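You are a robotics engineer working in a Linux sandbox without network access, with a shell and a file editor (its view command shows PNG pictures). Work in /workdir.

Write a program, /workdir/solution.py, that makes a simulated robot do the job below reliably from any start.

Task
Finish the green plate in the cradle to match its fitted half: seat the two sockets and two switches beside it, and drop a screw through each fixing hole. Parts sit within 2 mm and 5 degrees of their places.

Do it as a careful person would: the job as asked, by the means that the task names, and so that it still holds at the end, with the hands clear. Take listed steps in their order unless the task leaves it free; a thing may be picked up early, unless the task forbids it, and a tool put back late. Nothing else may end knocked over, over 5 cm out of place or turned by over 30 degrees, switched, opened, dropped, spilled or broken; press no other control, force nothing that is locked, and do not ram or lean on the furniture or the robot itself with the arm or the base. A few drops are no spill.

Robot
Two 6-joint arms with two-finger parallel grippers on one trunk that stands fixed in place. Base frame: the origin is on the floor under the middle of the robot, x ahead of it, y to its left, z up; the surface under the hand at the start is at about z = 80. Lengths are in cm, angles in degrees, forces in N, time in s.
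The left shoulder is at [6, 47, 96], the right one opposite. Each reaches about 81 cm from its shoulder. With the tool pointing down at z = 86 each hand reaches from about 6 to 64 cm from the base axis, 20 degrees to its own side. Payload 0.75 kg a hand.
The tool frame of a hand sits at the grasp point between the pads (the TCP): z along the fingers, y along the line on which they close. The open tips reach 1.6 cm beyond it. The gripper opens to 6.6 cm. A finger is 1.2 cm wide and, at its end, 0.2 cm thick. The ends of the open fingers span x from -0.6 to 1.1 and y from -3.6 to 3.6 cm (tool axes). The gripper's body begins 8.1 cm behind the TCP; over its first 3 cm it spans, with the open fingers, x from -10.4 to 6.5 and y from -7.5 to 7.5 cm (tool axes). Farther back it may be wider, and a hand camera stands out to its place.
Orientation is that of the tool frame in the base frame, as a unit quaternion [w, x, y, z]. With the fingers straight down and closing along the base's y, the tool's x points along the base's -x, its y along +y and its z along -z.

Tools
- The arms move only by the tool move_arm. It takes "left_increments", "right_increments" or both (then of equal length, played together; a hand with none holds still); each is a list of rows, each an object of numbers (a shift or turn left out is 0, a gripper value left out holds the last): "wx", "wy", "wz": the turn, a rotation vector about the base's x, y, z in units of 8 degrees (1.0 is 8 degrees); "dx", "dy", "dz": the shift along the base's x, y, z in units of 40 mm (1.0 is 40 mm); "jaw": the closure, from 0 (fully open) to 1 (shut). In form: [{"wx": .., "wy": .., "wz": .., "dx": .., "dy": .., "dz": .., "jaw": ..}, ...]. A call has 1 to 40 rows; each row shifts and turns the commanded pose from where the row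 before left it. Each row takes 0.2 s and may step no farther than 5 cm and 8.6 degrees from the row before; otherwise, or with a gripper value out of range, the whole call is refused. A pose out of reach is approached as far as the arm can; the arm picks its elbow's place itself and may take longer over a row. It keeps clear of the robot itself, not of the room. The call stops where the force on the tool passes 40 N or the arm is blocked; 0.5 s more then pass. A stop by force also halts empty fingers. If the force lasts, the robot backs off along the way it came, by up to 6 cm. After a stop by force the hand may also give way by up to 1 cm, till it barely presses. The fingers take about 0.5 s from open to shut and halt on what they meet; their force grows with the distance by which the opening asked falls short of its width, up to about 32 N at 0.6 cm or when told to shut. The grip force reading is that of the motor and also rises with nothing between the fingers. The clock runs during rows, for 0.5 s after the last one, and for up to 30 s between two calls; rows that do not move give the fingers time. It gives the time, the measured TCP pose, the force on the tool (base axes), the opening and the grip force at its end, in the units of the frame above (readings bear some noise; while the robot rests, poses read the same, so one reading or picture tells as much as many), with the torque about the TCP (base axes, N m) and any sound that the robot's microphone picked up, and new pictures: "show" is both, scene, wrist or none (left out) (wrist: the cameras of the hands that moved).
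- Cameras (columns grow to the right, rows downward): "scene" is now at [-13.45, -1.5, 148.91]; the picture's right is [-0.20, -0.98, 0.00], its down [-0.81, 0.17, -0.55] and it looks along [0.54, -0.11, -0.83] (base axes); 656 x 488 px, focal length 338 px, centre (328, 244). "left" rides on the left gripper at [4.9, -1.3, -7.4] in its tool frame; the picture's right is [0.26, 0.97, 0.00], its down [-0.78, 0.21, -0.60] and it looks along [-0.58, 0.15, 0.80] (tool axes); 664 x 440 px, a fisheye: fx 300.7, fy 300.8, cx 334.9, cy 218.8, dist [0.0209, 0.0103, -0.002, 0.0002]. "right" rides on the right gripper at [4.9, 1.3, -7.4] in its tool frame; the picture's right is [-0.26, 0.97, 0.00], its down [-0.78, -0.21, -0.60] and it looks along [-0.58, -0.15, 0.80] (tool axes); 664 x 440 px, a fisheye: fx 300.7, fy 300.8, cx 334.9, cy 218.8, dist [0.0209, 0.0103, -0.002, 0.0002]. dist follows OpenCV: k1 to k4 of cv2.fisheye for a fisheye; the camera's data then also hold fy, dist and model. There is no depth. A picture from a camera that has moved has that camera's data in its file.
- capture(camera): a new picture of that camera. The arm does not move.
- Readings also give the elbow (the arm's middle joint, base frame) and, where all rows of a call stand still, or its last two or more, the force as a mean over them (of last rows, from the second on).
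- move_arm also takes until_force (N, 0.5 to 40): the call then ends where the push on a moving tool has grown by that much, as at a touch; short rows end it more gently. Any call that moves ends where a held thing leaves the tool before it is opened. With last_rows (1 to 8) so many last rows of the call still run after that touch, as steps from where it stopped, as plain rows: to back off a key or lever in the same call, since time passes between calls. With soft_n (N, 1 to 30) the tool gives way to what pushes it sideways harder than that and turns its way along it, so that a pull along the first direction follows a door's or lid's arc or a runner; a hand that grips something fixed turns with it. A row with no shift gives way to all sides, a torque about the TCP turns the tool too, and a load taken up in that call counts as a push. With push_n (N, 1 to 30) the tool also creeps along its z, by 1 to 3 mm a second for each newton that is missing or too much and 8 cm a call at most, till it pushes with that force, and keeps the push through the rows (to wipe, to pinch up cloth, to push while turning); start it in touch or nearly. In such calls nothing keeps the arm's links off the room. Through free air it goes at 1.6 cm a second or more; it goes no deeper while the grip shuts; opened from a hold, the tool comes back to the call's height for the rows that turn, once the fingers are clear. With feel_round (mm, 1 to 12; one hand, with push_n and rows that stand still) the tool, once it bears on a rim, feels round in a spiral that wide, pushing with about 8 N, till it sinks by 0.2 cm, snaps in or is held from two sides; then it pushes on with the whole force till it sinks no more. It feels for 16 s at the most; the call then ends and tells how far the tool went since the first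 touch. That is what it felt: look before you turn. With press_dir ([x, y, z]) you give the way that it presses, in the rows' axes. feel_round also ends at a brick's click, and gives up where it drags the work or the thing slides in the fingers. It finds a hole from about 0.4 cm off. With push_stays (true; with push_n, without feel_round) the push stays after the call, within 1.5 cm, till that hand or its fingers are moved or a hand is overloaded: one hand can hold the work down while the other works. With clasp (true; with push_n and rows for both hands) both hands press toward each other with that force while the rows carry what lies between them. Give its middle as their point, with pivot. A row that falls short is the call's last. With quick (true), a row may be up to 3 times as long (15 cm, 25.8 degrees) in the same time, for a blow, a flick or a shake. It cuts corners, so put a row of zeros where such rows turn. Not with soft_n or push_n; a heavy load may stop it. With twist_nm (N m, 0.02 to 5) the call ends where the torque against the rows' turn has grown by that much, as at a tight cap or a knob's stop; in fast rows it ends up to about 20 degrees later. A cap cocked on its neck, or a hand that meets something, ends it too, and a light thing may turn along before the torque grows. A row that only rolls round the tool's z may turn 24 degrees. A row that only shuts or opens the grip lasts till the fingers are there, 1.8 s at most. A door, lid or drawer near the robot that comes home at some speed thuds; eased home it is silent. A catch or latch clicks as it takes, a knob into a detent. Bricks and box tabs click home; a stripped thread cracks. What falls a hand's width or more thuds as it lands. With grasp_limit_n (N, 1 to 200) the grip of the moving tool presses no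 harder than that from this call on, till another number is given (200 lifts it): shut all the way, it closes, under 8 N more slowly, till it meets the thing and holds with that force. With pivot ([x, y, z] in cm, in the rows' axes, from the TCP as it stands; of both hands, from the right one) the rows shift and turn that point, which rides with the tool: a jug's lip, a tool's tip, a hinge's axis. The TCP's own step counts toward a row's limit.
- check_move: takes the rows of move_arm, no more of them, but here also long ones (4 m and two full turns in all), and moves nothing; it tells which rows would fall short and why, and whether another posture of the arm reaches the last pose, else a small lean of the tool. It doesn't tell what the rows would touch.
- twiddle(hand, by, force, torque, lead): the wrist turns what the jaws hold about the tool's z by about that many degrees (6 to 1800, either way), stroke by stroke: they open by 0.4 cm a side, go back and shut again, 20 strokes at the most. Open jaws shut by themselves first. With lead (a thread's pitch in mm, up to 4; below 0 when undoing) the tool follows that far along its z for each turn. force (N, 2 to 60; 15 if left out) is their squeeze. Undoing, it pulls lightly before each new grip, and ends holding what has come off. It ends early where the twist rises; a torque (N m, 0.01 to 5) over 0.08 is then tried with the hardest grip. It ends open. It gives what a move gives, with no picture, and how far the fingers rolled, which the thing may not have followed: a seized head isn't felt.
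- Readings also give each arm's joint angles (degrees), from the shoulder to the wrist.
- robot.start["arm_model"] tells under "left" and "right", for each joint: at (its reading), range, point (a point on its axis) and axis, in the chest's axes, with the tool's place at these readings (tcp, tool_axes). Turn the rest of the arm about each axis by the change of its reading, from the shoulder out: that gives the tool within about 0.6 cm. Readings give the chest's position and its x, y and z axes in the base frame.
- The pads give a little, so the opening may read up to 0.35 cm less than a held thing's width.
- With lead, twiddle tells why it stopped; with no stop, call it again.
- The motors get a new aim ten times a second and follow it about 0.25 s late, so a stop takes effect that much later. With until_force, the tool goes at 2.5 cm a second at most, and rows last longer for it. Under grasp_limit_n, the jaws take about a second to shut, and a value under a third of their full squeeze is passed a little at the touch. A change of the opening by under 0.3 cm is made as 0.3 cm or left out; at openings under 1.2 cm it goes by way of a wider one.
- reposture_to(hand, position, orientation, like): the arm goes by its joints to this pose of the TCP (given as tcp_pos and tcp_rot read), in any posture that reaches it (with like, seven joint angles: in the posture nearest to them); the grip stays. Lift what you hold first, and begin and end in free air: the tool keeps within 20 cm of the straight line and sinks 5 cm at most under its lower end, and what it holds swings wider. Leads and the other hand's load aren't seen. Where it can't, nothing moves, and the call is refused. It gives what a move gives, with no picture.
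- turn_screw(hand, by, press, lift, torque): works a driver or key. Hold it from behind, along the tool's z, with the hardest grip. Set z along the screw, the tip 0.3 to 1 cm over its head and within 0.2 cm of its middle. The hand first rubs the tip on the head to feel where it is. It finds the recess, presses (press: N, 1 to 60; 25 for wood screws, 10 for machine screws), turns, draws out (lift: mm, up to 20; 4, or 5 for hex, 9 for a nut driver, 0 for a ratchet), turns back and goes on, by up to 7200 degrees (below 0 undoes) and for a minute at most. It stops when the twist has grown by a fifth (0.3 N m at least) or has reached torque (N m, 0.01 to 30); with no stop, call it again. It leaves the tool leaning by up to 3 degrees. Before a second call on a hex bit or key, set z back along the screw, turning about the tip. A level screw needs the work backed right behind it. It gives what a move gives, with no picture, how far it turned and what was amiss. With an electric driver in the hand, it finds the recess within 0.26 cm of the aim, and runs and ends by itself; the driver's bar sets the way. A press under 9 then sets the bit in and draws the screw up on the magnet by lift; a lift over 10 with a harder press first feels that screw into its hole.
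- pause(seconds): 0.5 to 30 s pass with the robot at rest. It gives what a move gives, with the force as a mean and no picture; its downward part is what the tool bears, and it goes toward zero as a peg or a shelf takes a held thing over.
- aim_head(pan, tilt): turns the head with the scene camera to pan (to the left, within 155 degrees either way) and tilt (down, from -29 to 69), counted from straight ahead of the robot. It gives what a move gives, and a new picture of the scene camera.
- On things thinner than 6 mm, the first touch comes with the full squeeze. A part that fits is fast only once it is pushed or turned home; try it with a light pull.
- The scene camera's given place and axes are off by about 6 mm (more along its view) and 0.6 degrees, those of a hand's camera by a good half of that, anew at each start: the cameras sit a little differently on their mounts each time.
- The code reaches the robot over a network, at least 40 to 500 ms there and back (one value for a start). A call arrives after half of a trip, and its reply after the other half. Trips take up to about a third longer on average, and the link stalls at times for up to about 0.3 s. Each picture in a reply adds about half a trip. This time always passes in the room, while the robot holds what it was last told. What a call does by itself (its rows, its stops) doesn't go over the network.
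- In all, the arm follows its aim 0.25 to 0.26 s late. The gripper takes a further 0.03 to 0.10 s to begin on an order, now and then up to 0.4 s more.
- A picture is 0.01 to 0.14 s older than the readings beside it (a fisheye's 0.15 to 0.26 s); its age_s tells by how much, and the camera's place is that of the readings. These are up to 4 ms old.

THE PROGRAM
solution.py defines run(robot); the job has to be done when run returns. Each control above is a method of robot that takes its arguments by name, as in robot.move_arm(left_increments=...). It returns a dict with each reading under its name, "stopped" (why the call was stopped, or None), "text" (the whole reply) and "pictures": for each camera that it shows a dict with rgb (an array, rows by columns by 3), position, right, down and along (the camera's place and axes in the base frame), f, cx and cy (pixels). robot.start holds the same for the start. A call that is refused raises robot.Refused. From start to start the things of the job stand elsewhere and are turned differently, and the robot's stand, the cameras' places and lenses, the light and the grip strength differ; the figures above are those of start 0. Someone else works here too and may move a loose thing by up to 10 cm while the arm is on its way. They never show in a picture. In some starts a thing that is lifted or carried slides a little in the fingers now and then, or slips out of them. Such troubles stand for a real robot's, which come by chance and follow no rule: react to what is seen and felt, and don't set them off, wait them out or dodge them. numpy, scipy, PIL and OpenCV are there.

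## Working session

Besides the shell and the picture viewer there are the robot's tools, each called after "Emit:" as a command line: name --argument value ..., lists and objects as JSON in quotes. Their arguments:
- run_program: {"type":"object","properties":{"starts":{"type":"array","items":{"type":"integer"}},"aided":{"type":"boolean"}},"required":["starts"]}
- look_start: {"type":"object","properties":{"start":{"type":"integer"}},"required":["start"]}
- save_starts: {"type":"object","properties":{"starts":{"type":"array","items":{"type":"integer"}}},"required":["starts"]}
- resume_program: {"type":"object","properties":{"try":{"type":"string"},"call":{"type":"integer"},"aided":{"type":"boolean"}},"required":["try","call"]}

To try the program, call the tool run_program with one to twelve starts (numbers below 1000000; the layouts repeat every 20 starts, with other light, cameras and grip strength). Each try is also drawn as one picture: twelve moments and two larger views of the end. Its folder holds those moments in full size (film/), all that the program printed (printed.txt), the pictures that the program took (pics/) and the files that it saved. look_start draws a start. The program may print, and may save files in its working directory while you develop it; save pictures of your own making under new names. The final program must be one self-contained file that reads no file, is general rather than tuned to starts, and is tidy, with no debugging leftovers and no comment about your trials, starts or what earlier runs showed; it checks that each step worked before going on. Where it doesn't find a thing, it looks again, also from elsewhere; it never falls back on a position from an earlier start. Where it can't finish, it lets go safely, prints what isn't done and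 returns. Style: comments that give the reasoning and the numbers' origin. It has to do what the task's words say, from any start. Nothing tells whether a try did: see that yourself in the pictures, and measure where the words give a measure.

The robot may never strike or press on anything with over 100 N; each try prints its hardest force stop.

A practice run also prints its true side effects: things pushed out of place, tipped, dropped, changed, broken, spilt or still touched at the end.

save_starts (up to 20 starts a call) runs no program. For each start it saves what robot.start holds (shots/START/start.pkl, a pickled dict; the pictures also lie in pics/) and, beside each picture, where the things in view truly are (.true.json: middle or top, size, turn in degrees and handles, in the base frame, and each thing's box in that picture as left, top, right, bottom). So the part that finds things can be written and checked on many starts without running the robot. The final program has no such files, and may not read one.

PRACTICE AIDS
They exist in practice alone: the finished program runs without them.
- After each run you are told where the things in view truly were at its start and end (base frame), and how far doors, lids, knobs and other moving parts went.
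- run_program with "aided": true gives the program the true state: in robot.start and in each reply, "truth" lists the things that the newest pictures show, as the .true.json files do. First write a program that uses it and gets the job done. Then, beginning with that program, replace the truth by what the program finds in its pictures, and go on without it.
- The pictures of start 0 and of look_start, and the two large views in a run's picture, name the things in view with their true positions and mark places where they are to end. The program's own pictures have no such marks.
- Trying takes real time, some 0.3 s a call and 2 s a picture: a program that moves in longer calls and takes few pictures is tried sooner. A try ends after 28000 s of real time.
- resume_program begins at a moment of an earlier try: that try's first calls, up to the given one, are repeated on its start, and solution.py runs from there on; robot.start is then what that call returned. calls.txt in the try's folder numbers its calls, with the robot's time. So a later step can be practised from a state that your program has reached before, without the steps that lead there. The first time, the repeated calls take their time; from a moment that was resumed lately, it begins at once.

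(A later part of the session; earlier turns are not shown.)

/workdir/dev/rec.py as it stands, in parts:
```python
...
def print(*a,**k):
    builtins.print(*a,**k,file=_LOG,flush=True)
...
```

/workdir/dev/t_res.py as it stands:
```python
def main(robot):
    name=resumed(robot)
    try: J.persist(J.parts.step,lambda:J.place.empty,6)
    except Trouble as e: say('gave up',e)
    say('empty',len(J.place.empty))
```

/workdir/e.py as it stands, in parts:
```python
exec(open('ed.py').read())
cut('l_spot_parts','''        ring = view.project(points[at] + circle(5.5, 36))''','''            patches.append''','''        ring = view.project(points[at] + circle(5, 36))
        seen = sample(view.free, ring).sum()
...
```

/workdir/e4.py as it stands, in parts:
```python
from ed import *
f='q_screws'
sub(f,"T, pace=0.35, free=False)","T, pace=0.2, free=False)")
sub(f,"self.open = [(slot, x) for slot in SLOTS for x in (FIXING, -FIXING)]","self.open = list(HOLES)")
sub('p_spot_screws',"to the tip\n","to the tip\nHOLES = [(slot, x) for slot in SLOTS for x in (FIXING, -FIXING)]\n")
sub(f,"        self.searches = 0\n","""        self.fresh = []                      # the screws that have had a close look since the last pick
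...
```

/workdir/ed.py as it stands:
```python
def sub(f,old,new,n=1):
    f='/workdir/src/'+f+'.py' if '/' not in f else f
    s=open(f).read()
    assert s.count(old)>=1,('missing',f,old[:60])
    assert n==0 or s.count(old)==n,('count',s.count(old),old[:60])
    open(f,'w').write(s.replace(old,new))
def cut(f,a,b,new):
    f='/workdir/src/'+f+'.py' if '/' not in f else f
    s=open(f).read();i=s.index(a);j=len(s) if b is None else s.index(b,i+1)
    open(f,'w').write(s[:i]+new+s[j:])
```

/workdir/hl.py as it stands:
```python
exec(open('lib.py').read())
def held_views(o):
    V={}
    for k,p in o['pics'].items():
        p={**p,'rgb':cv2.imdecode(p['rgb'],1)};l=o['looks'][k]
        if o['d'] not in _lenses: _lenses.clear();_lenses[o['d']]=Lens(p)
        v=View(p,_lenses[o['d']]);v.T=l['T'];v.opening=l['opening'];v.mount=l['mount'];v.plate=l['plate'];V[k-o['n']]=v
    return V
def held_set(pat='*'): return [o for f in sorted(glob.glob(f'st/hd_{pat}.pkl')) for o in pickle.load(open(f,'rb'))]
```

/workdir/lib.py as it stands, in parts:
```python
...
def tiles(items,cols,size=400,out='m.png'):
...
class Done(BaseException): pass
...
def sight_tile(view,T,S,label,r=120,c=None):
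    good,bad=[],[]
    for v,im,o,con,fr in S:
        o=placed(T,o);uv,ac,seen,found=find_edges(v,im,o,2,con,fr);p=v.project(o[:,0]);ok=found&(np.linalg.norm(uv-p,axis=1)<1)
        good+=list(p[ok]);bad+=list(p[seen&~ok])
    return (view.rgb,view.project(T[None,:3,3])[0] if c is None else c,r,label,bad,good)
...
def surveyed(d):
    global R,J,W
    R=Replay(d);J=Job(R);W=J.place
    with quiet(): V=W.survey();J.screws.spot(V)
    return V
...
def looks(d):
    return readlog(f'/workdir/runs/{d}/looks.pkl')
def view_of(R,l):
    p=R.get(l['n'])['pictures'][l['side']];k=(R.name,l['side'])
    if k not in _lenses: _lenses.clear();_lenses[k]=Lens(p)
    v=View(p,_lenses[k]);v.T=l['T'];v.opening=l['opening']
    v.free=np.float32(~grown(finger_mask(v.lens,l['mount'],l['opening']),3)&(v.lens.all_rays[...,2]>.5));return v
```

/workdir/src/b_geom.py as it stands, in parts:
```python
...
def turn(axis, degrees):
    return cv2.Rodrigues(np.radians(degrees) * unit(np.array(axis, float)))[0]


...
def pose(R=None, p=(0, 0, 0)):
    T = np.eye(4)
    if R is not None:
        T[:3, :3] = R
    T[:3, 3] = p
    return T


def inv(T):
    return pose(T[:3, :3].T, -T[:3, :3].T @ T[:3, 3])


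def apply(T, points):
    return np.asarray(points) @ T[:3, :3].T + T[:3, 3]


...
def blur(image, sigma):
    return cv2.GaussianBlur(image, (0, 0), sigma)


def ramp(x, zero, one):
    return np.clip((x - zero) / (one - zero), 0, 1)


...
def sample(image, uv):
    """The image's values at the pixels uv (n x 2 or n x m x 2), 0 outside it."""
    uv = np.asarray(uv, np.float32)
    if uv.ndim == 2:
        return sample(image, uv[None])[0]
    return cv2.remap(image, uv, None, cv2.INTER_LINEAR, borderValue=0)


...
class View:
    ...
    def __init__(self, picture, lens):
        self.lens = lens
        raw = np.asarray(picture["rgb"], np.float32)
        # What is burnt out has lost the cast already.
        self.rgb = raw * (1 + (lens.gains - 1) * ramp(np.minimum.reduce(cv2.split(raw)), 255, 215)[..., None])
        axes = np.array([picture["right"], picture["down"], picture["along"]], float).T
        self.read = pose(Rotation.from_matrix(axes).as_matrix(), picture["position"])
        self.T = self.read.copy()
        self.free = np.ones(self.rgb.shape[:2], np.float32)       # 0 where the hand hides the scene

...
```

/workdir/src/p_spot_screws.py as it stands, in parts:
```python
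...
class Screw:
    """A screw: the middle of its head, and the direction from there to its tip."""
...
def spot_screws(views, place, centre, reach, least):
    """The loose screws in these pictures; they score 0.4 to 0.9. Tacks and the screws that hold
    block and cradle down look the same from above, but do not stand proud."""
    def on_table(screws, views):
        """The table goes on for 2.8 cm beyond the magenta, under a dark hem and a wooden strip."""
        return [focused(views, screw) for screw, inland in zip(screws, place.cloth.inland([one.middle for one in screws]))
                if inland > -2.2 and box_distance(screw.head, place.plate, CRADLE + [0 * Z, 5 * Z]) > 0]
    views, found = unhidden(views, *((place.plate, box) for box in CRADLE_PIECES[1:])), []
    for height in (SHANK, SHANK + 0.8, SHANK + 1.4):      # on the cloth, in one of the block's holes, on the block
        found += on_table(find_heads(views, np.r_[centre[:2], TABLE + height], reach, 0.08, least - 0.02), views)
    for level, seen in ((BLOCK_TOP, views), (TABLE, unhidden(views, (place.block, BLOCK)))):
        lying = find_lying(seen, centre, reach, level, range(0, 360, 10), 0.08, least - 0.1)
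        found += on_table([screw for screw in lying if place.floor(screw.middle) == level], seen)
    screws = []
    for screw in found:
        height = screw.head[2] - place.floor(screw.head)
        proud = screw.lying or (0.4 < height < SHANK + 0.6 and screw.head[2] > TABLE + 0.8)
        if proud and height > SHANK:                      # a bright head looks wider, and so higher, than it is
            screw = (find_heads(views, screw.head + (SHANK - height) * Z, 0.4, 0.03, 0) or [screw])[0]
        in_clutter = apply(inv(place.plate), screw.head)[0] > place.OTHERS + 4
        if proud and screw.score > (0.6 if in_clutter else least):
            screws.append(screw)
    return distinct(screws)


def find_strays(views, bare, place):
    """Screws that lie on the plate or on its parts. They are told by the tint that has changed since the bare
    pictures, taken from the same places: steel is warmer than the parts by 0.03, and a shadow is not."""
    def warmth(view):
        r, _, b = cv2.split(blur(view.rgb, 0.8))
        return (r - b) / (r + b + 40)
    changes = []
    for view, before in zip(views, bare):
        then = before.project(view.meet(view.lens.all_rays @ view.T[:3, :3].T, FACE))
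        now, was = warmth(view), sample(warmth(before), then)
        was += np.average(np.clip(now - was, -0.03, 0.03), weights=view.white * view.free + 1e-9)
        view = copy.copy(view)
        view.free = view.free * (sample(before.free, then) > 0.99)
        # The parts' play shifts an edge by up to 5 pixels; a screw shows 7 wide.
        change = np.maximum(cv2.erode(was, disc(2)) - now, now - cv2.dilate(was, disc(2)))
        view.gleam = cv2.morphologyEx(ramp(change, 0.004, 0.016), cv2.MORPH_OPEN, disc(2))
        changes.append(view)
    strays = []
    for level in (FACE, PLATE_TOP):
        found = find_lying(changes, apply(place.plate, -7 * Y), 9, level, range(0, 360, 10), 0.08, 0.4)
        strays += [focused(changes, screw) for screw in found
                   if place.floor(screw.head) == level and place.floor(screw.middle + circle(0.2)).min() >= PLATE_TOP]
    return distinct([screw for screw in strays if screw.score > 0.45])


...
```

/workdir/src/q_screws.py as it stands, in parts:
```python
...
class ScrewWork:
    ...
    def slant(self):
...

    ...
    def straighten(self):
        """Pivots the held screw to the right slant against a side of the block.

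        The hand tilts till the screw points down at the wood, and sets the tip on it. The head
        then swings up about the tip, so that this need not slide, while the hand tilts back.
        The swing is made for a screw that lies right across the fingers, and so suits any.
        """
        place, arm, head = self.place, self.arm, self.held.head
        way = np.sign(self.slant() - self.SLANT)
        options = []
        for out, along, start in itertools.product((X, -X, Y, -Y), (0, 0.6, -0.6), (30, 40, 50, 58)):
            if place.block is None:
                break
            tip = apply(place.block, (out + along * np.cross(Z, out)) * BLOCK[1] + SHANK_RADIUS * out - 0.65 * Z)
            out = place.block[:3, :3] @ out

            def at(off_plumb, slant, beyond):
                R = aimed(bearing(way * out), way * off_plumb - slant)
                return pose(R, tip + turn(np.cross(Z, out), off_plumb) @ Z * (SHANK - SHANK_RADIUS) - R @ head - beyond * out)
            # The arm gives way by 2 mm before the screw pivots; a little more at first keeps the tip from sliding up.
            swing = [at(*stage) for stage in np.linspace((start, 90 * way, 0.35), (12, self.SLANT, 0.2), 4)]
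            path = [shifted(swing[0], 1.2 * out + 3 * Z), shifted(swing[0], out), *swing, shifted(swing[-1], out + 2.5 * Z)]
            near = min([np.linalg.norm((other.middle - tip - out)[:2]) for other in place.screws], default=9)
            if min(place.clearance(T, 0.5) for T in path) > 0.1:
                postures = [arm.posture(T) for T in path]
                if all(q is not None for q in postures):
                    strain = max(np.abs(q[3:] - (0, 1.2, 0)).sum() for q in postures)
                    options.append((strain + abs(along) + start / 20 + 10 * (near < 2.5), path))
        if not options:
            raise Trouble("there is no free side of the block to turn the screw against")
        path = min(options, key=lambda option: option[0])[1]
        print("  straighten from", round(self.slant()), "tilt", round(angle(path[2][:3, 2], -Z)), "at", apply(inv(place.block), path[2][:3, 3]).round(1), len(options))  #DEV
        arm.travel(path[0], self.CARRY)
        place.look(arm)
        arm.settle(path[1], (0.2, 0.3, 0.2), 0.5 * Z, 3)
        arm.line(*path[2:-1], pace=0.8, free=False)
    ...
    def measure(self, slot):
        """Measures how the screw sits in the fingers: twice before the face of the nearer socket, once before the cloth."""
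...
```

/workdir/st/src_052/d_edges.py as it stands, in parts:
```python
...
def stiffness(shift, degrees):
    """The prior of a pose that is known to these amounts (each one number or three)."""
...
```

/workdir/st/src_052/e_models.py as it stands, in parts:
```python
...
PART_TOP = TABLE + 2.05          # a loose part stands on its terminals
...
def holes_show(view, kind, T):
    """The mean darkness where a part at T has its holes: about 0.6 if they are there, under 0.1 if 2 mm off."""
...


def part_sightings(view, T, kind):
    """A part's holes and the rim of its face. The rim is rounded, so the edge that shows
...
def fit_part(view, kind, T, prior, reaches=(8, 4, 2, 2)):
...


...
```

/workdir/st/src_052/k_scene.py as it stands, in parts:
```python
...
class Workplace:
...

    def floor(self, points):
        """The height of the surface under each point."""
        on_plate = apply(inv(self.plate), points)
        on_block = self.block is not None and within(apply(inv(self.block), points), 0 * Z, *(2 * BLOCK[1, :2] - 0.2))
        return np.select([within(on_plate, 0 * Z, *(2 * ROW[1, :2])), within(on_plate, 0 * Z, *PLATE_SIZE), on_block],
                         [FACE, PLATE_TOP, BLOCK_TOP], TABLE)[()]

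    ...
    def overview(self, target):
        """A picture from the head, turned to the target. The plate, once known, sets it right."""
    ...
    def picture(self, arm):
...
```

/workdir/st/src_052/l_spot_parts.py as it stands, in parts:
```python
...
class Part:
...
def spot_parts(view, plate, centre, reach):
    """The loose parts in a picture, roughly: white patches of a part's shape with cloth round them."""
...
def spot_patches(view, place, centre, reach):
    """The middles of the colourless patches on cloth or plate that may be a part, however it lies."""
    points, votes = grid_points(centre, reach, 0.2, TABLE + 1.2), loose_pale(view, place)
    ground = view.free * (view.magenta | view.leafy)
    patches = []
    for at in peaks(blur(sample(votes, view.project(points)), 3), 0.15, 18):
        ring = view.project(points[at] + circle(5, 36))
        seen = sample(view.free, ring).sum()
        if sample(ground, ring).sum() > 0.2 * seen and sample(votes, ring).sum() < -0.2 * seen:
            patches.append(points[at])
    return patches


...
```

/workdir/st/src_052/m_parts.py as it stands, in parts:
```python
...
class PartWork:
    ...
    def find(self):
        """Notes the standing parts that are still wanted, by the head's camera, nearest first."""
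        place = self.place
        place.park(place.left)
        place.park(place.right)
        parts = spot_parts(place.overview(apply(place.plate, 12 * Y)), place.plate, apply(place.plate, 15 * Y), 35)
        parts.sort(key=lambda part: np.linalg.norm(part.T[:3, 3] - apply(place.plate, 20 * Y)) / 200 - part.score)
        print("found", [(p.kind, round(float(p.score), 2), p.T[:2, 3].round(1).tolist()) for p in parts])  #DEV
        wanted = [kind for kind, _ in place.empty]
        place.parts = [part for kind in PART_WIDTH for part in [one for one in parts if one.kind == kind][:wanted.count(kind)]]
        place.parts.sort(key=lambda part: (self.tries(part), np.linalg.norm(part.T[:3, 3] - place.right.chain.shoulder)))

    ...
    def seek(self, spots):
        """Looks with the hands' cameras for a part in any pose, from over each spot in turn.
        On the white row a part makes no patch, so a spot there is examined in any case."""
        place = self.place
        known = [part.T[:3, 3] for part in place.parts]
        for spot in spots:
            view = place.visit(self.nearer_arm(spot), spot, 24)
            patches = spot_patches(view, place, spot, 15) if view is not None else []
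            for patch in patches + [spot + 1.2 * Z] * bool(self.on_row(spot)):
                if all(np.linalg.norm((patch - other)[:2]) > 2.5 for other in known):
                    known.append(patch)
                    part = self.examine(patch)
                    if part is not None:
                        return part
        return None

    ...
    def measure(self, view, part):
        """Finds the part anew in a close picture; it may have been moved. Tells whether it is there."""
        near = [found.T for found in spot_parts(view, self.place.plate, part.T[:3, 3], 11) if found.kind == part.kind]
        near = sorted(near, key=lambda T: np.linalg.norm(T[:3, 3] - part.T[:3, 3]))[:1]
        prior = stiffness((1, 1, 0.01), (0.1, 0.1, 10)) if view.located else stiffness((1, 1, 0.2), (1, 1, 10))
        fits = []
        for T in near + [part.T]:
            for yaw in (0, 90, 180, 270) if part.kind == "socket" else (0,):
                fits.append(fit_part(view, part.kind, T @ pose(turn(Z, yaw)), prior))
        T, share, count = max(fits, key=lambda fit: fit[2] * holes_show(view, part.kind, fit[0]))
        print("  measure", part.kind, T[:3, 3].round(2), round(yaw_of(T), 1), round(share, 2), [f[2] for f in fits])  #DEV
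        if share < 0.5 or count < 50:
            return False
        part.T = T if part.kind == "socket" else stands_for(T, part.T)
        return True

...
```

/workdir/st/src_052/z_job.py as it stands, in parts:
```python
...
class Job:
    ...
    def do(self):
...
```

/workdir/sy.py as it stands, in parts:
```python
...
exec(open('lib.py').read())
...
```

View /workdir/m.png

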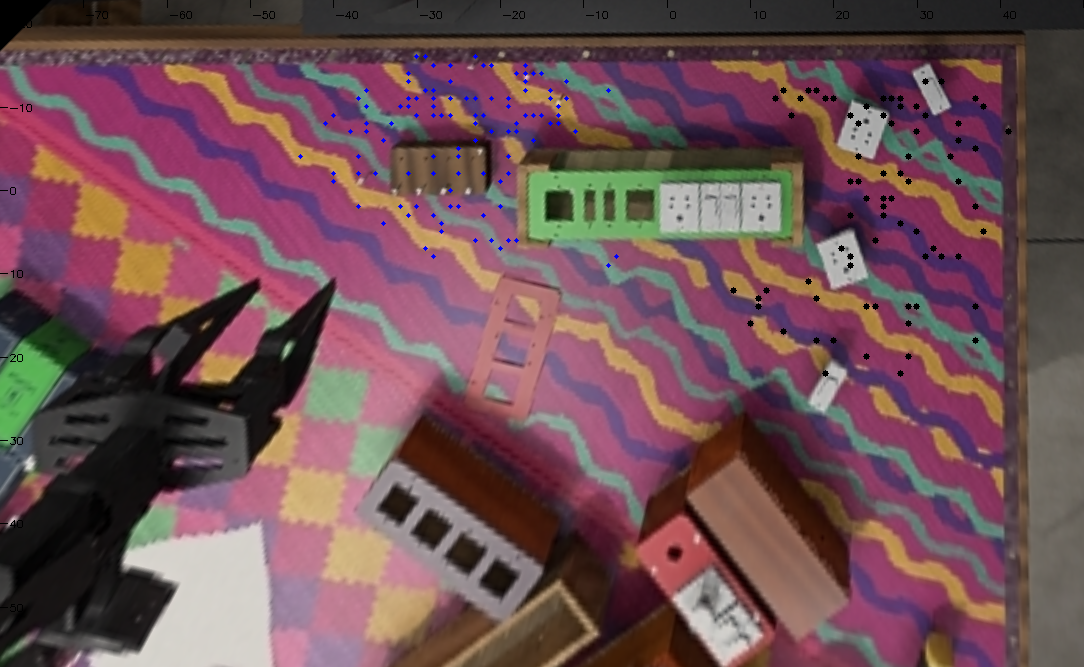

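```bash
cd /workdir && python3 - <<'EOF'
from ed import *
sub('k_scene','''    def floor(self, points):''','''    def in_clutter(self, point):
        """Other people's boxes and papers lie from 28 cm behind the plate and 65 cm beyond it, but not in the table's corner."""
        x, y, _ = apply(inv(self.plate), point)
        return x > max(25, y + 8) or y < -58

    def floor(self, points):''')
sub('l_spot_parts','''            patches.append(points[at])
    return patches''','''            patches.append(points[at])
    return [patch for patch in patches if not place.in_clutter(patch)]''')
sub('m_parts','''        for spot in spots:
            view = place.visit''','''        for spot in itertools.filterfalse(place.in_clutter, spots):
            view = place.visit''')
sub('m_parts','''        parts = spot_parts(place.overview(apply(place.plate, 12 * Y)), place.plate, apply(place.plate, 15 * Y), 35)
''','''        parts = spot_parts(place.overview(apply(place.plate, 12 * Y)), place.plate, apply(place.plate, 6 * Y), 38)
        parts = [part for part in parts if not place.in_clutter(part.T[:3, 3])]
''')
sub('p_spot_screws','''        in_clutter = apply(inv(place.plate), screw.head)[0] > place.OTHERS + 4
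        if proud and screw.score > (0.6 if in_clutter else least):''','''        far = apply(inv(place.plate), screw.head)[0] > place.OTHERS + 4
        if proud and screw.score > (0.65 if far else least) and not place.in_clutter(screw.head):''')
EOF
python3 - <<'EOF'
exec(open('lib.py').read())
d='053_start199';surveyed(d);L={l['n']:l for l in looks(d)};I=[]
for n,p,yaw in((63,(24.8,11.6),27),(78,(25.26,11.63),26),(131,(59.6,-.4),150),(166,(59.6,-.4),150)):
    v=view_of(R,L[n]);v.located=True
    P=Part('switch',pose(turn(Z,yaw),(*p,PART_TOP)),1)
    print(J.parts.measure(v,P),holes_show(v,'switch',P.T))
    T=fit_part(v,'switch',P.T,stiffness((1, 1, 0.01), (0.1, 0.1, 10)))[0]
    I.append(sight_tile(v,T,part_sightings(v,T,'switch'),n,90))
print(spot_patches(view_of(R,L[203]),W,np.array([44.1,-43.8,80]),15))
tiles(I,2,560)
EOF
```

```text
  measure switch [25.26 11.62 82.06] 26.4 0.79 [99, 55]
True 0.71378577
  measure switch [25.23 11.69 82.06] 26.1 0.59 [85, 84]
True 0.49552947
  measure switch [59.74 -0.86 82.05] 149.1 0.53 [75, 77]
True 0.3810625
  measure switch [59.72 -0.91 82.05] 149.4 0.67 [76, 97]
True 0.35642293
[array([ 44.7, -43. ,  81.2]), array([ 38.9, -28.8,  81.2]), array([ 38.7, -32.4,  81.2])]
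```

View /workdir/m.png

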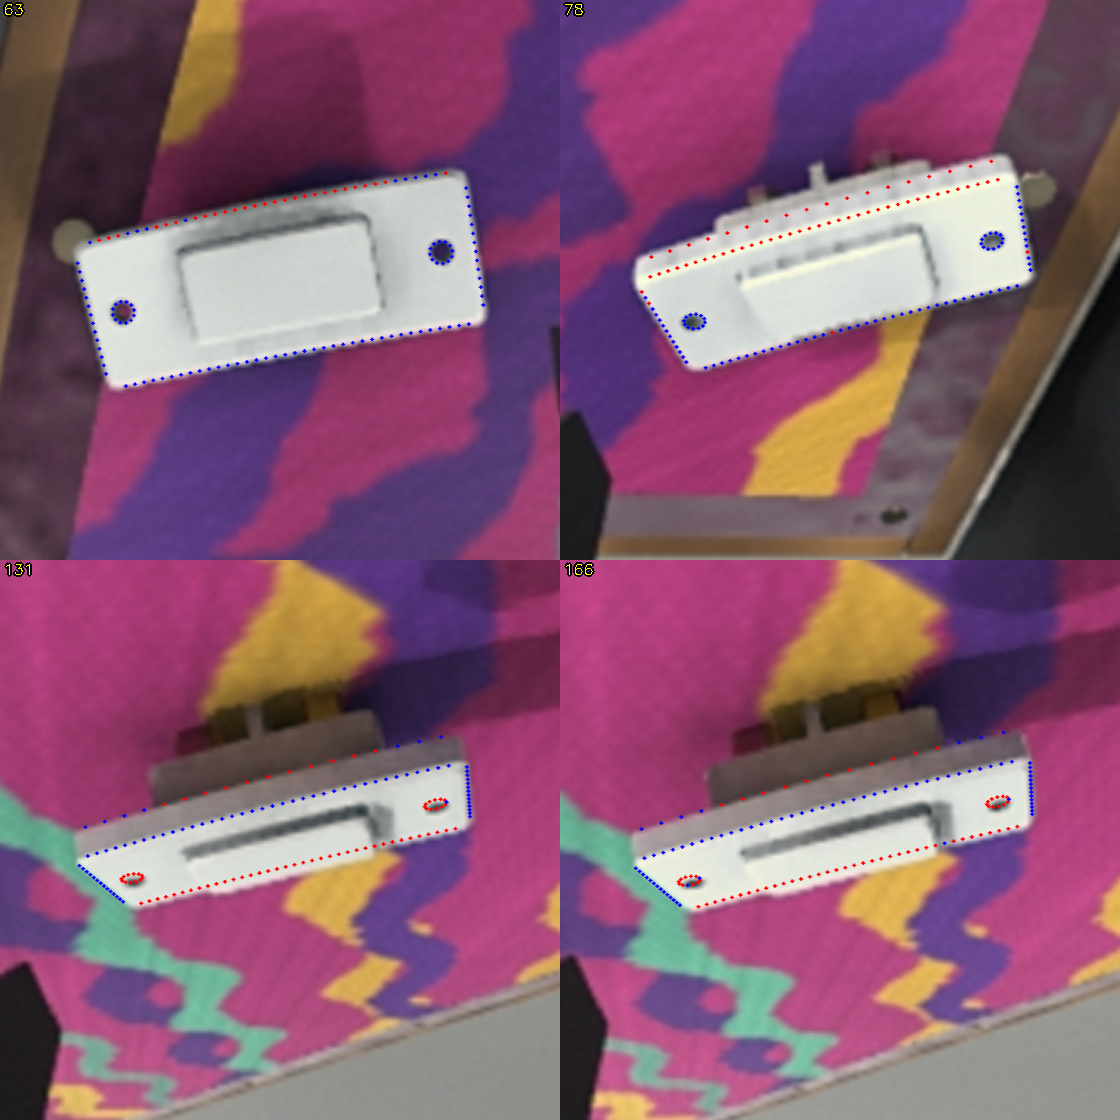

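```bash
cd /workdir && python3 - <<'EOF'
from ed import *
sub('m_parts','''        if share < 0.5 or count < 50:
            return False''','''        if count < 50 or share < (0.35 if holes_show(view, part.kind, T) > 0.25 else 0.5):
            return False''')
sub('m_parts','''"""Finds the part anew in a close picture; it may have been moved. Tells whether it is there."""''','''"""Finds the part anew in a close picture; it may have been moved. Tells whether it is there.
        From a low eye the rocker hides a long edge, so with its holes in place less of the outline will do."""''')
sub('q_screws','''        The swing is made for a screw that lies right across the fingers, and so suits any.
''','''        The swing is made for a screw that lies right across the fingers, and so suits any;
        where the wrist cannot turn that far, for one that is 20 degrees worse than this seems.
''')
sub('q_screws','''        for out, along, start in itertools.product((X, -X, Y, -Y), (0, 0.6, -0.6), (30, 40, 50, 58)):''','''        for out, along, start, worst in itertools.product((X, -X, Y, -Y), (0, 0.6, -0.6), (30, 40, 50, 58),
                                                          {90, min(way * self.slant() + 20, 90)}):''')
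sub('q_screws','(start, 90 * way, 0.35)','(start, worst * way, 0.35)')
sub('q_screws','start / 20 + 10 * (near < 2.5), path)','start / 20 + 6 * (worst < 90) + 10 * (near < 2.5), path)')
EOF
grep -B8 "no free side" runs/052_start18[56]/log.txt | grep -v "look\|settle" | cut -c1-200
python3 - <<'EOF'
exec(open('lib.py').read())
for d in('053_start197','052_start185','052_start186','053_start195'):
    surveyed(d);S=J.screws
    def stop(*a): raise Done()
    W.right.travel=stop
    for head,sl in(((.1,0,-.5),-10),((.4,0,-.1),-10),((.4,0,-.1),-40),((.1,0,-.1),35),((.1,0,-.1),85),((-.4,0,-.1),85),((.4,0,-.1),85)):
        S.held=Screw(np.array(head),turn(Y,sl)@Z,0)
        try: S.straighten()
        except Done: pass
        except Trouble: print(d,head,sl,'NONE')
EOF
```

```text
runs/052_start185/log.txt-  gripped 0.43 [ 0.01 -0.07 -0.63]
runs/052_start185/log.txt-  held 248 [ 0.42 -0.   -0.42] slant -49.2 lean -6.4 score 227 tip moved [-0.86 -0.19 -0.39]
runs/052_start185/log.txt:Trying again: there is no free side of the block to turn the screw against.
--
runs/052_start186/log.txt-inspect 420 [(0.54, 0, [22.4, -54.4, 81.7])]
runs/052_start186/log.txt-grasp [ 22.39 -54.4   81.7 ] False cost 45 1.6 1 axis [-0.17  0.    0.98] room 4.77
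runs/052_start186/log.txt-  seen 0.57 [-0.06  0.    0.  ]
runs/052_start186/log.txt-  gripped 0.44 [ 0.13  0.01 -0.54]
runs/052_start186/log.txt:Trying again: there is no free side of the block to turn the screw against.
  straighten from -10 tilt 32 at [ 0.   6.9 -0.3] 30
  straighten from -10 tilt 0 at [0.  5.8 0.6] 24
  straighten from -40 tilt 30 at [0.  5.9 0.4] 24
  straighten from 35 tilt 50 at [ 0.  -6.5  0.6] 51
  straighten from 85 tilt 50 at [ 0.  -6.5  0.6] 18
053_start197 (-0.4, 0, -0.1) 85 NONE
  straighten from 85 tilt 50 at [ 0.  -6.7  0.8] 18
  straighten from -10 tilt 32 at [-0.  -6.9 -0.3] 30
  straighten from -10 tilt 0 at [-0.  -5.8  0.6] 24
  straighten from -40 tilt 30 at [-0.  -5.9  0.4] 23
  straighten from 35 tilt 50 at [-0.   6.5  0.6] 50
  straighten from 85 tilt 50 at [-0.   6.5  0.6] 15
052_start185 (-0.4, 0, -0.1) 85 NONE
  straighten from 85 tilt 50 at [-0.   6.7  0.8] 16
  straighten from -10 tilt 32 at [-0.  -6.9 -0.3] 24
  straighten from -10 tilt 0 at [-0.  -5.8  0.6] 24
  straighten from -40 tilt 30 at [-0.  -5.9  0.4] 24
  straighten from 35 tilt 50 at [-0.  -6.5  0.6] 53
  straighten from 85 tilt 50 at [-0.  -6.5  0.6] 18
052_start186 (-0.4, 0, -0.1) 85 NONE
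  straighten from 85 tilt 50 at [-0.  -6.7  0.8] 16
  straighten from -10 tilt 32 at [-0.  -6.9 -0.3] 36
  straighten from -10 tilt 0 at [-0.  -5.8  0.6] 28
  straighten from -40 tilt 30 at [-0.  -5.9  0.4] 28
  straighten from 35 tilt 50 at [-0.   6.5  0.6] 57
  straighten from 85 tilt 50 at [-0.   6.5  0.6] 18
053_start195 (-0.4, 0, -0.1) 85 NONE
  straighten from 85 tilt 50 at [-0.   6.7  0.8] 18
```

```bash
cd /workdir && grep -v "   look\|settle" runs/053_start198/log.txt | awk '/===== 3[0-9][0-9]/{p=1} p' | grep -v "state\|  on \|peck\|hole" | cut -c1-230
```

```text
===== 323 0 3
inspect 329 [(0.57, 0, [33.4, -42.9, 82.9])]
grasp [ 33.41 -42.86  82.85] False cost 1 1.6 1 axis [0.34 0.   0.94] room 7.98
  seen 0.45 [-0.04  0.    0.  ]
  gripped 0.46 [ 0.07  0.02 -0.47]
Trying again: the right arm stopped in row 5 (right hand): the held thing left the tool.
===== 342 0 3
inspect 348 [(0.58, 0, [33.4, -42.9, 82.8])]
===== 348 0 3
grasp [ 33.44 -42.86  82.85] False cost 81 1.6 1 axis [0.34 0.   0.94] room 7.98
  seen 0.42 [-0.04  0.    0.  ]
===== 365 0 3
inspect 371 [(0.82, 1, [33.9, -44.2, 81.7])]
===== 371 0 3
grasp [ 33.89 -44.24  81.68] True cost 20 1.6 1 axis [ 1.   -0.    0.09] room 8.71
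  seen 0.83 [-0.   -0.03  0.  ]
  gripped 0.46 [-0.03 -0.04 -0.2 ]
  straighten from 85 tilt 50 at [ 0.  -6.5  0.4] 18
  held 391 [ 0.1   0.   -0.13] slant 14.0 lean 0.0 score 299 tip moved [-0.05  0.    0.12]
===== 403 0 2
inspect 409 [(0.81, 1, [27.7, -34.9, 80.3])]
grasp [ 27.68 -34.85  80.28] True cost 30 1.6 1 axis [ 1.   -0.    0.09] room 2.54
  seen 0.8 [-0.07 -0.05  0.  ]
  gripped 0.44 [-0.19  0.11 -0.16]
  straighten from 85 tilt 50 at [ 0.  -6.4  0.3] 18
  held 427 [-0.1   0.   -0.11] slant 11.0 lean 0.0 score 281 tip moved [-0.16  0.    0.13]
===== 438 0 1
inspect 444 [(0.36, 1, [47.1, -11.5, 80.3])]
grasp [ 47.1  -11.5   80.28] True cost 32 1.6 1 axis [-1.   -0.    0.09] room 2.54
  seen 0.36 [0. 0. 0.]
  gripped 0.0 [ 0.23  0.07 -0.18]
Trying again: the fingers missed a screw.
===== 458 0 1
inspect 464 [(0.36, 1, [47.1, -11.5, 80.3]), (0.35, 1, [50.2, -8.5, 80.3])]
===== 464 0 1
grasp [50.24 -8.52 80.28] True cost 32 1.6 1 axis [-1.   -0.    0.09] room 1.37
  seen 0.35 [0. 0. 0.]
  gripped 0.0 [-0.    0.03 -0.23]
Trying again: the fingers missed a screw.
===== 478 0 1
inspect 484 []
===== 484 0 1
inspect 490 [(0.37, 1, [26.6, -41.8, 80.3])]
grasp [ 26.56 -41.79  80.28] True cost 20 1.6 1 axis [ 1.   -0.    0.09] room 3.35
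  seen 0.37 [0. 0. 0.]
  gripped 0.0 [ 0.07  0.11 -0.19]
Trying again: the fingers missed a screw.
===== 500 0 1
inspect 506 [(0.37, 1, [26.1, -43.9, 80.3]), (0.36, 1, [26.6, -41.8, 80.3])]
===== 506 0 1
grasp [ 26.08 -43.88  80.28] True cost 20 1.6 1 axis [ 1.   -0.    0.09] room 0.6
  seen 0.37 [0. 0. 0.]
  gripped 0.0 [ 0.31  0.01 -0.16]
Trying again: the fingers missed a screw.
===== 515 0 1
inspect 521 [(0.37, 1, [26.1, -43.9, 80.3]), (0.37, 1, [26.6, -41.8, 80.3])]
===== 521 0 1
inspect 527 [(0.36, 1, [26.2, -20.7, 80.3])]
grasp [ 26.17 -20.7   80.28] True cost 20 1.6 1 axis [1.   0.   0.09] room 5.24
  seen 0.41 [0.08 0.06 0.  ]
  gripped 0.44 [ 0.15 -0.01 -0.14]
  straighten from 85 tilt 50 at [ 0.  -6.6  0.6] 18
  held 547 [ 0.25  0.   -0.09] slant 14.0 lean -1.5 score 305 tip moved [-0.07 -0.04  0.1 ]
===== 561 0 1
grasp [ 40.47 -18.27  83.63] True cost 20 1.6 1 axis [ 1.   -0.    0.09] room 8.71
  seen 0.57 [0. 0. 0.]
  gripped 0.0 [ 0.16  0.   -0.17]
Trying again: the fingers missed a screw.
===== 572 0 1
inspect 578 []
plate [(np.float32(0.76), array([ 38.517, -15.258]))]
screw socket -2.33 2.3 [np.float64(-0.25), np.float64(-0.25), np.float64(-0.25)]
screw socket -2.33 -2.3 [np.float64(-0.25), np.float64(-0.25), np.float64(-0.25)]
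screw switch -5.85 2.3 [np.float64(-0.25), np.float64(-0.25), np.float64(-0.25)]
screw switch -5.85 -2.3 [np.float64(-0.25), np.float64(-0.25), np.float64(-0.25)]
screw switch -8.11 2.3 [np.float64(-0.25), np.float64(-0.25), np.float64(-0.25)]
screw switch -8.11 -2.3 [np.float64(-0.25), np.float64(-0.25), np.float64(-0.25)]
screw socket -11.63 2.3 [np.float64(-0.25), np.float64(-0.25), np.float64(-0.25)]
screw socket -11.63 -2.3 [np.float64(-0.25), np.float64(-0.25), np.float64(-0.25)]
cpu 90 MB 444
```

```bash
cd /workdir && cat w4.py; cat w5.py | head -40
```

```text
exec(open('sy.py').read())
I=[]
_fl=find_lying
def find_lying(v,*a):
    global CH;CH=v;r=_fl(v,*a)
    if a[1]>5: RAW.append([(round(float(s.score),2),apply(inv(W.plate),s.middle)[:2].round(1).tolist()) for s in _fl(v,*a[:-1],.2)[:3]])
    return r
for d in sys.argv[1:]:
  W,S=stray_sets(d);bare=S[0][1] if S else None
  for n,V,tr in S[1:]:
    RAW=[];f=find_strays(V,bare,W)
    print(d,n,[t[0][:2].round(1).tolist() for t in tr],'->',[(round(float(s.score),2),apply(inv(W.plate),s.middle)[:2].round(1).tolist()) for s in f],RAW[0])
    if n in (90,269,526,812) or (d[:3]!='046' and n==S[-1][0]):
        g=apply(W.plate,grid_points((0,-7),8,.03,.7))
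        pts=[(apply(inv(W.plate),p)[:2]-(-8,-15))/.03 for s in f for p in (s.head,)]
        I+=[(laid_out(V,lambda v:cv2.split(v.rgb),g),(267,267),267,n,pts),(255*laid_out(CH,lambda v:[v.gleam],g)[...,0],(267,267),267,n)]
tiles(I,4,400)
exec(open('hl.py').read())
S=[o for p in ('036*','039*','04*') for o in held_set(p)];I=[]
for o in S:
    V=held_views(o);m=V[0].mount
    old=Screw(o['head'],unit(turn(Y,o['slant'])@Z+np.radians(o['lean'])*Y),0)
    H=V[0].T@inv(m)
    pr=Screw(o['head'],unit(-H[2,:3]*(1,0,1)),0)
    sc=fit_held_screw([V[-4],V[-2]],*unhidden([V[0]],(V[0].plate,ROW)),m,pr)
    def t(s,k): return round(angle((V[k].T@inv(m))[:3,:3]@s.axis,-Z))
    print(o['d'],o['n'],'true',o['tilt'][o['n']],o['tilt'].get(o['n']+2),'old',t(old,0),t(old,2) if 2 in V else '','new',t(sc,0),t(sc,2) if 2 in V else '',(sc.tip-old.tip).round(2),(sc.head-old.head).round(2))
    c=V[0].lens.project(apply(inv(m),[sc.head,sc.tip]))
    I.append((V[0].rgb,c.mean(0),35,f"{o['n']}",c))
tiles(I,6,200)
```

```bash
cd /workdir && cat sy.py; sed -i "s/if n in (90,269,526,812) or (d\[:3\]!='046' and n==S\[-1\]\[0\]):/if f or d[-3:]=='198':/" w4.py; python3 w4.py $(ls -d runs/05[23]* runs/047* | cut -c6- | grep -v "199\|163")
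```

```text
# stray data: pairs of plate views of a run
exec(open('lib.py').read())
def stray_sets(d):
    R=Replay(d);L=looks(d);out=[]
    def aim(l):
        T=l['T'];return apply(inv(l['plate']),T[:3,3]+14*(T@inv(l['mount']))[:3,:3]@turn(Y,-12)@Z)
    for a,b in zip(L,L[1:]):
        if not a['empty'] and a['opening']>6 and np.abs(aim(a)-(0,-4,0)).max()<1.2 and np.abs(aim(b)-(0,-10,0)).max()<1.2:
            tr=[(apply(inv(a['plate']),t['centre']),t['tilt']) for t in R.log[b['n']][2].get('truth',[])+R.log[a['n']][2].get('truth',[]) if t['name']=='fixing screw' and t['centre'][2]>82.8]
            tr=[t for i,t in enumerate(tr) if all(np.linalg.norm(t[0]-u[0])>.3 for u in tr[:i])]
            out.append((b['n'],[view_of(R,a),view_of(R,b)],tr))
    W=object.__new__(Workplace);W.plate=L[-1]['plate'];W.block=L[-1]['block']
    return W,out
047_start161 508 [] -> [] [(0.44, [3.7, -1.7]), (0.29, [3.8, -2.4]), (0.26, [-2.6, -6.4])]
047_start164 504 [] -> [] [(0.26, [-2.9, -11.4]), (0.24, [-1.8, -11.2]), (0.21, [2.7, -11.9])]
047_start167 328 [] -> [] [(0.56, [5.8, -0.2]), (0.54, [4.8, -1.9]), (0.37, [4.4, -0.4])]
047_start167 338 [] -> [] [(0.24, [-2.5, -3.0]), (0.21, [-2.0, -1.9]), (0.21, [-3.9, -6.4])]
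047_start167 348 [] -> [] [(0.25, [1.6, -11.7]), (0.23, [-2.5, -3.0]), (0.21, [-1.7, -7.9])]
047_start167 358 [] -> [] [(0.59, [4.7, -4.4]), (0.58, [8.1, 1.1]), (0.55, [5.8, -0.2])]
047_start167 368 [] -> [] [(0.27, [4.9, -4.3]), (0.25, [3.8, -4.2]), (0.24, [-3.8, -6.5])]
047_start167 385 [] -> [] [(0.51, [8.1, 1.1]), (0.5, [4.7, -4.4]), (0.38, [7.4, 0.9])]
047_start167 395 [] -> [] [(0.49, [4.8, -4.4]), (0.44, [8.2, 1.1]), (0.42, [6.1, 0.1])]
047_start167 427 [] -> [] [(0.43, [5.7, -1.3]), (0.42, [7.7, 2.1]), (0.37, [6.3, -0.8])]
047_start167 444 [] -> [] [(0.6, [8.1, 1.1]), (0.54, [4.8, -4.4]), (0.48, [5.7, -0.3])]
047_start167 454 [] -> [] [(0.57, [8.1, 1.1]), (0.48, [4.8, -4.4]), (0.42, [7.4, 0.8])]
047_start167 486 [] -> [] [(0.33, [-3.9, -6.4]), (0.25, [6.0, -0.9]), (0.25, [-2.6, -2.9])]
047_start167 502 [] -> [] [(0.53, [4.7, -4.4]), (0.52, [8.0, 1.1]), (0.44, [8.7, 1.3])]
047_start167 512 [] -> [] [(0.55, [8.4, 1.2]), (0.53, [4.7, -4.4]), (0.51, [5.7, -0.3])]
047_start167 544 [] -> [] [(0.37, [-3.9, -6.3]), (0.24, [-2.6, -2.9]), (0.24, [-3.9, -7.0])]
047_start169 368 [] -> [] [(0.25, [-2.3, -6.4]), (0.24, [-1.8, -5.6]), (0.22, [-2.2, -7.6])]
047_start169 389 [] -> [] [(0.25, [-2.6, -6.4]), (0.24, [-2.6, -8.8]), (0.23, [-2.2, -7.6])]
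047_start169 493 [] -> [] [(0.26, [-2.3, -11.0]), (0.26, [-2.3, -12.3]), (0.26, [-1.6, -11.6])]
047_start171 408 [] -> [] [(0.26, [0.4, -2.5])]
047_start174 503 [] -> [] [(0.36, [1.1, -3.6]), (0.33, [-1.0, -0.9]), (0.3, [-0.3, 2.0])]
047_start178 577 [] -> [] [(0.31, [-2.3, -12.2]), (0.31, [-2.3, -3.0]), (0.3, [-1.8, -11.0])]
052_start180 430 [] -> [] [(0.33, [1.3, -15.7]), (0.3, [1.9, -15.2]), (0.28, [7.9, -13.7])]
052_start182 414 [] -> [] [(0.42, [1.4, -4.3]), (0.38, [2.8, -1.1]), (0.36, [1.1, -1.8])]
052_start182 563 [] -> [] [(0.41, [1.1, -3.1]), (0.36, [0.2, -1.2]), (0.35, [1.6, -3.7])]
052_start182 567 [] -> [] [(0.27, [1.1, -3.1]), (0.26, [-2.2, -12.3]), (0.26, [-2.7, -11.1])]
052_start183 426 [] -> [] [(0.41, [-3.7, -8.8]), (0.36, [-3.6, -9.6]), (0.35, [-3.7, -12.4])]
052_start185 425 [] -> [] [(0.22, [-2.5, -6.4]), (0.21, [-2.2, -5.3]), (0.2, [-1.8, -11.2])]
052_start186 414 [] -> [] [(0.28, [-2.8, -10.0]), (0.27, [-3.0, -5.9]), (0.26, [-2.3, -6.6])]
052_start186 485 [] -> [] [(0.35, [-1.9, -2.8]), (0.31, [-2.3, -2.2]), (0.27, [-2.4, -6.5])]
052_start188 628 [] -> [] [(0.31, [1.5, -2.4]), (0.27, [-1.7, -2.4]), (0.26, [-2.4, -3.1])]
052_start192 527 [] -> [(0.52, [1.9, 0.8])] [(0.51, [1.9, 0.8]), (0.35, [2.3, 1.3]), (0.35, [1.4, 0.2])]
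052_start193 393 [] -> [] [(0.28, [-1.0, -2.3]), (0.24, [-2.6, -6.4]), (0.23, [-1.4, -1.6])]
053_start184 361 [] -> [] [(0.26, [-1.6, -2.3]), (0.26, [-2.3, -2.9]), (0.25, [-2.4, -6.5])]
053_start184 529 [] -> [] [(0.28, [-3.1, -11.6]), (0.27, [-2.0, -12.2]), (0.27, [-2.3, -3.0])]
053_start194 496 [] -> [] [(0.29, [-4.6, -8.4]), (0.28, [-4.6, -7.4]), (0.26, [-3.4, -9.6])]
053_start195 381 [] -> [] [(0.5, [8.5, 1.9]), (0.49, [5.3, -2.5]), (0.44, [7.7, 2.0])]
053_start196 385 [] -> [] [(0.22, [-1.9, -2.0]), (0.21, [-2.3, -3.0]), (0.2, [-2.7, -1.9])]
053_start197 492 [] -> [] [(0.33, [7.0, -7.3]), (0.32, [8.0, -7.0]), (0.3, [-0.5, -11.1])]
053_start197 543 [] -> [] [(0.34, [7.0, -7.3]), (0.33, [-2.0, 1.0]), (0.32, [8.0, -7.1])]
053_start197 607 [] -> [] [(0.37, [0.0, -4.4]), (0.31, [7.0, -7.3]), (0.31, [8.1, -7.3])]
053_start198 561 [] -> [(0.46, [1.5, -2.3])] [(0.43, [1.6, -2.3]), (0.27, [2.8, -2.2]), (0.27, [-1.6, -8.2])]
053_start198 582 [] -> [] [(0.26, [-2.5, -7.5]), (0.26, [-2.2, -3.0]), (0.26, [-2.3, -6.5])]
053_start198 586 [] -> [] [(0.27, [1.6, -2.3]), (0.26, [-2.3, -6.5]), (0.25, [-1.6, -5.8])]
```

View /workdir/m.png

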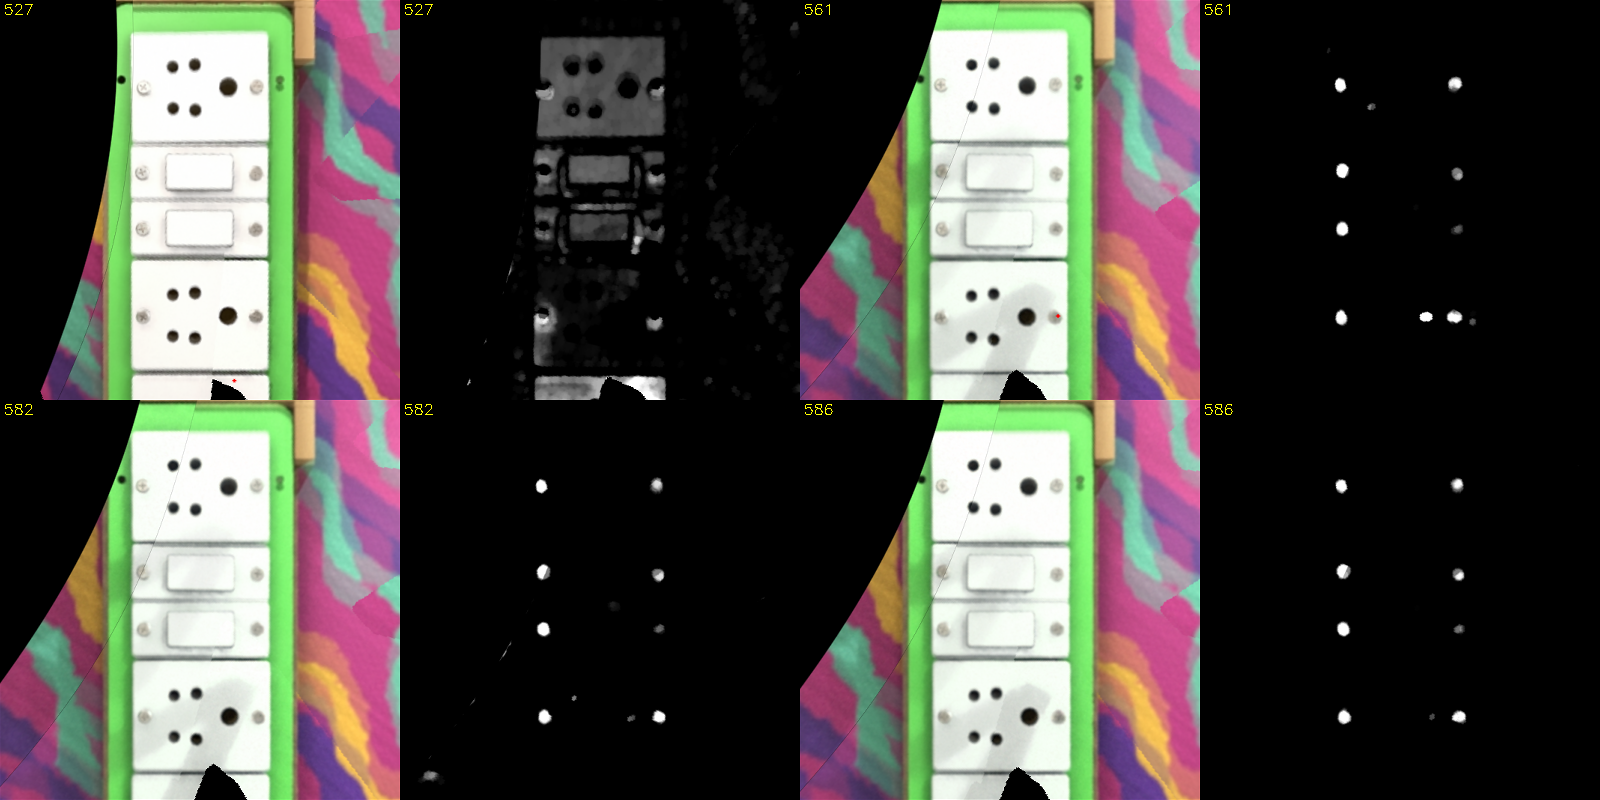

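```bash
cd /workdir && ls -d runs/04[0-6]* ; ls runs/046*/ | head -30; cat dev/t_stray.py; ls st
```

```text
runs/040_start158
runs/041_start158
runs/042_start158
runs/043_start138
runs/044_start158
runs/045_start138
runs/046_start144
calls.txt
film
film.png
log.txt
looks.pkl
pics
printed.txt
solution.py
# after t_res.py: lets screws fall on the plate and takes the review's pictures
def main(robot):
    name=resumed(robot);S=J.screws;W=J.place;S.missed=[];rng=np.random.default_rng(SEED)
    _insert=ScrewWork.insert;done=set()
    def insert(self,slot,x):
        if len(done)>=NDROP or (slot,x) in done: return _insert(self,slot,x)
        done.add((slot,x))
        at=apply(W.plate,(x*rng.uniform(.75,.85),slot[1]+rng.uniform(-.5,.5),FLANGE+.05))
        T=self.plumb(at);R=turn(turn(Z,rng.uniform(0,360))@X,14)
        T=pose(R@T[:3,:3],at+R@(T[:3,3]-at))
        self.arm.line(shifted(T,Z),T);say(robot.n,'DROP');return True
    ScrewWork.insert=insert
    _review=ScrewWork.review
    def review(self):
        _review(self)
        say('  true',[(apply(inv(W.plate),t['centre']).round(1).tolist(),t['tilt']) for t in robot.truth if t['name']=='fixing screw' and (t['tilt']>12 or t['centre'][2]>82.8) and np.abs(apply(inv(W.plate),t['centre'])+7*Y).max()<11])
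    ScrewWork.review=review
    try:
        for _ in range(3):
            J.persist(S.step,lambda:S.open,16);S.review()
            if not S.open: break
    except Trouble as e: say('gave up',e)
    verdict(J)
SEED,NDROP=1,6
ck_030_start134_335.pkl
ck_030_start134_455.pkl
ck_030_start138_308.pkl
ck_030_start144_206.pkl
ck_030_start144_416.pkl
ck_030_start154_381.pkl
ck_030_start154_554.pkl
ck_030_start154_649.pkl
ck_030_start158_191.pkl
ck_047_start163_163.json
ck_047_start163_163.pkl
ck_047_start163_175.pkl
ck_047_start167_318.json
ck_047_start167_318.pkl
ck_047_start167_328.pkl
ck_047_start169_389.json
ck_047_start169_389.pkl
ck_047_start169_423.pkl
drop_43.pkl
drop_44.pkl
drop_46.pkl
drop_48.pkl
drop_50.pkl
drop_53.pkl
drop_55.pkl
drop_56.pkl
hd_030_start107.pkl
hd_030_start134.pkl
hd_030_start136.pkl
hd_030_start138.pkl
hd_030_start144.pkl
hd_030_start154.pkl
hd_030_start156.pkl
hd_030_start158.pkl
hd_036_start134.pkl
hd_039_start138.pkl
hd_042_start158.pkl
hd_043_start138.pkl
hd_044_start158.pkl
hd_045_start138.pkl
hd_046_start144.pkl
held_018_start21.pkl
p163.pkl
src_019
src_021
src_022
src_030
src_046
src_051
src_052
sv
sv_018_20_31.pkl
sv_018_21_31.pkl
sv_018_22_31.pkl
sv_018_23_31.pkl
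sv_019_40_31.pkl
sv_019_41_31.pkl
sv_019_45_31.pkl
sv_019_49_31.pkl
sv_019_51_31.pkl
sv_019_51_363.pkl
sv_019_51_408.pkl
sv_019_52_31.pkl
sv_019_52_395.pkl
sv_020_43_31.pkl
sv_020_44_31.pkl
sv_020_46_31.pkl
sv_020_48_31.pkl
sv_020_50_31.pkl
sv_020_53_31.pkl
sv_020_55_31.pkl
sv_020_56_31.pkl
sv_021_61_31.pkl
sv_021_63_31.pkl
sv_021_64_31.pkl
sv_021_67_31.pkl
sv_021_69_31.pkl
sv_021_70_31.pkl
sv_021_77_31.pkl
sv_021_79_31.pkl
wb.pkl
```

```bash
cd /workdir && python3 - <<'EOF'
from ed import *
sub('b_geom','''        raw = np.asarray(picture["rgb"], np.float32)
        # What is burnt out has lost the cast already.
        self.rgb = raw * (1 + (lens.gains - 1) * ramp(np.minimum.reduce(cv2.split(raw)), 255, 215)[..., None])''','''        self.raw = np.asarray(picture["rgb"], np.float32)
        # What is burnt out has lost the cast already.
        self.rgb = self.raw * (1 + (lens.gains - 1) * ramp(np.minimum.reduce(cv2.split(self.raw)), 255, 215)[..., None])''')
sub('p_spot_screws','r, _, b = cv2.split(blur(view.rgb, 0.8))','r, _, b = cv2.split(blur(view.raw, 0.8))')
sub('p_spot_screws','''        view.gleam = cv2''','''        change *= np.minimum(view.pits, sample(before.pits, then)) < 0.6        # a socket's holes have no steady tint
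        view.gleam = cv2''')
EOF
ls runs/046_start144/pics | head -6; python3 - <<'EOF'
exec(open('lib.py').read())
print([l['n'] for l in looks('046_start144')][:8],len(looks('046_start144')),len(glob.glob('runs/046_start144/pics/*right.png')))
print(open(sorted(glob.glob('runs/046_start144/pics/*right.json'))[1]).read()[:600])
EOF
```

```text
1003_right.json
1003_right.png
1005_right.json
1005_right.png
1007_right.json
1007_right.png
[2, 4, 6, 18, 20, 22, 27, 29] 278 281
{"position": [25.55, -49.52, 96.2], "right": [0.3606, 0.9314, -0.0501], "down": [0.8518, -0.3068, 0.4246], "along": [0.3801, -0.1958, -0.9041], "f": 300.7, "cx": 334.9, "cy": 218.8, "fy": 300.8, "dist": [0.0209, 0.0103, -0.002, 0.0002], "model": "fisheye", "age_s": 0.151}
```

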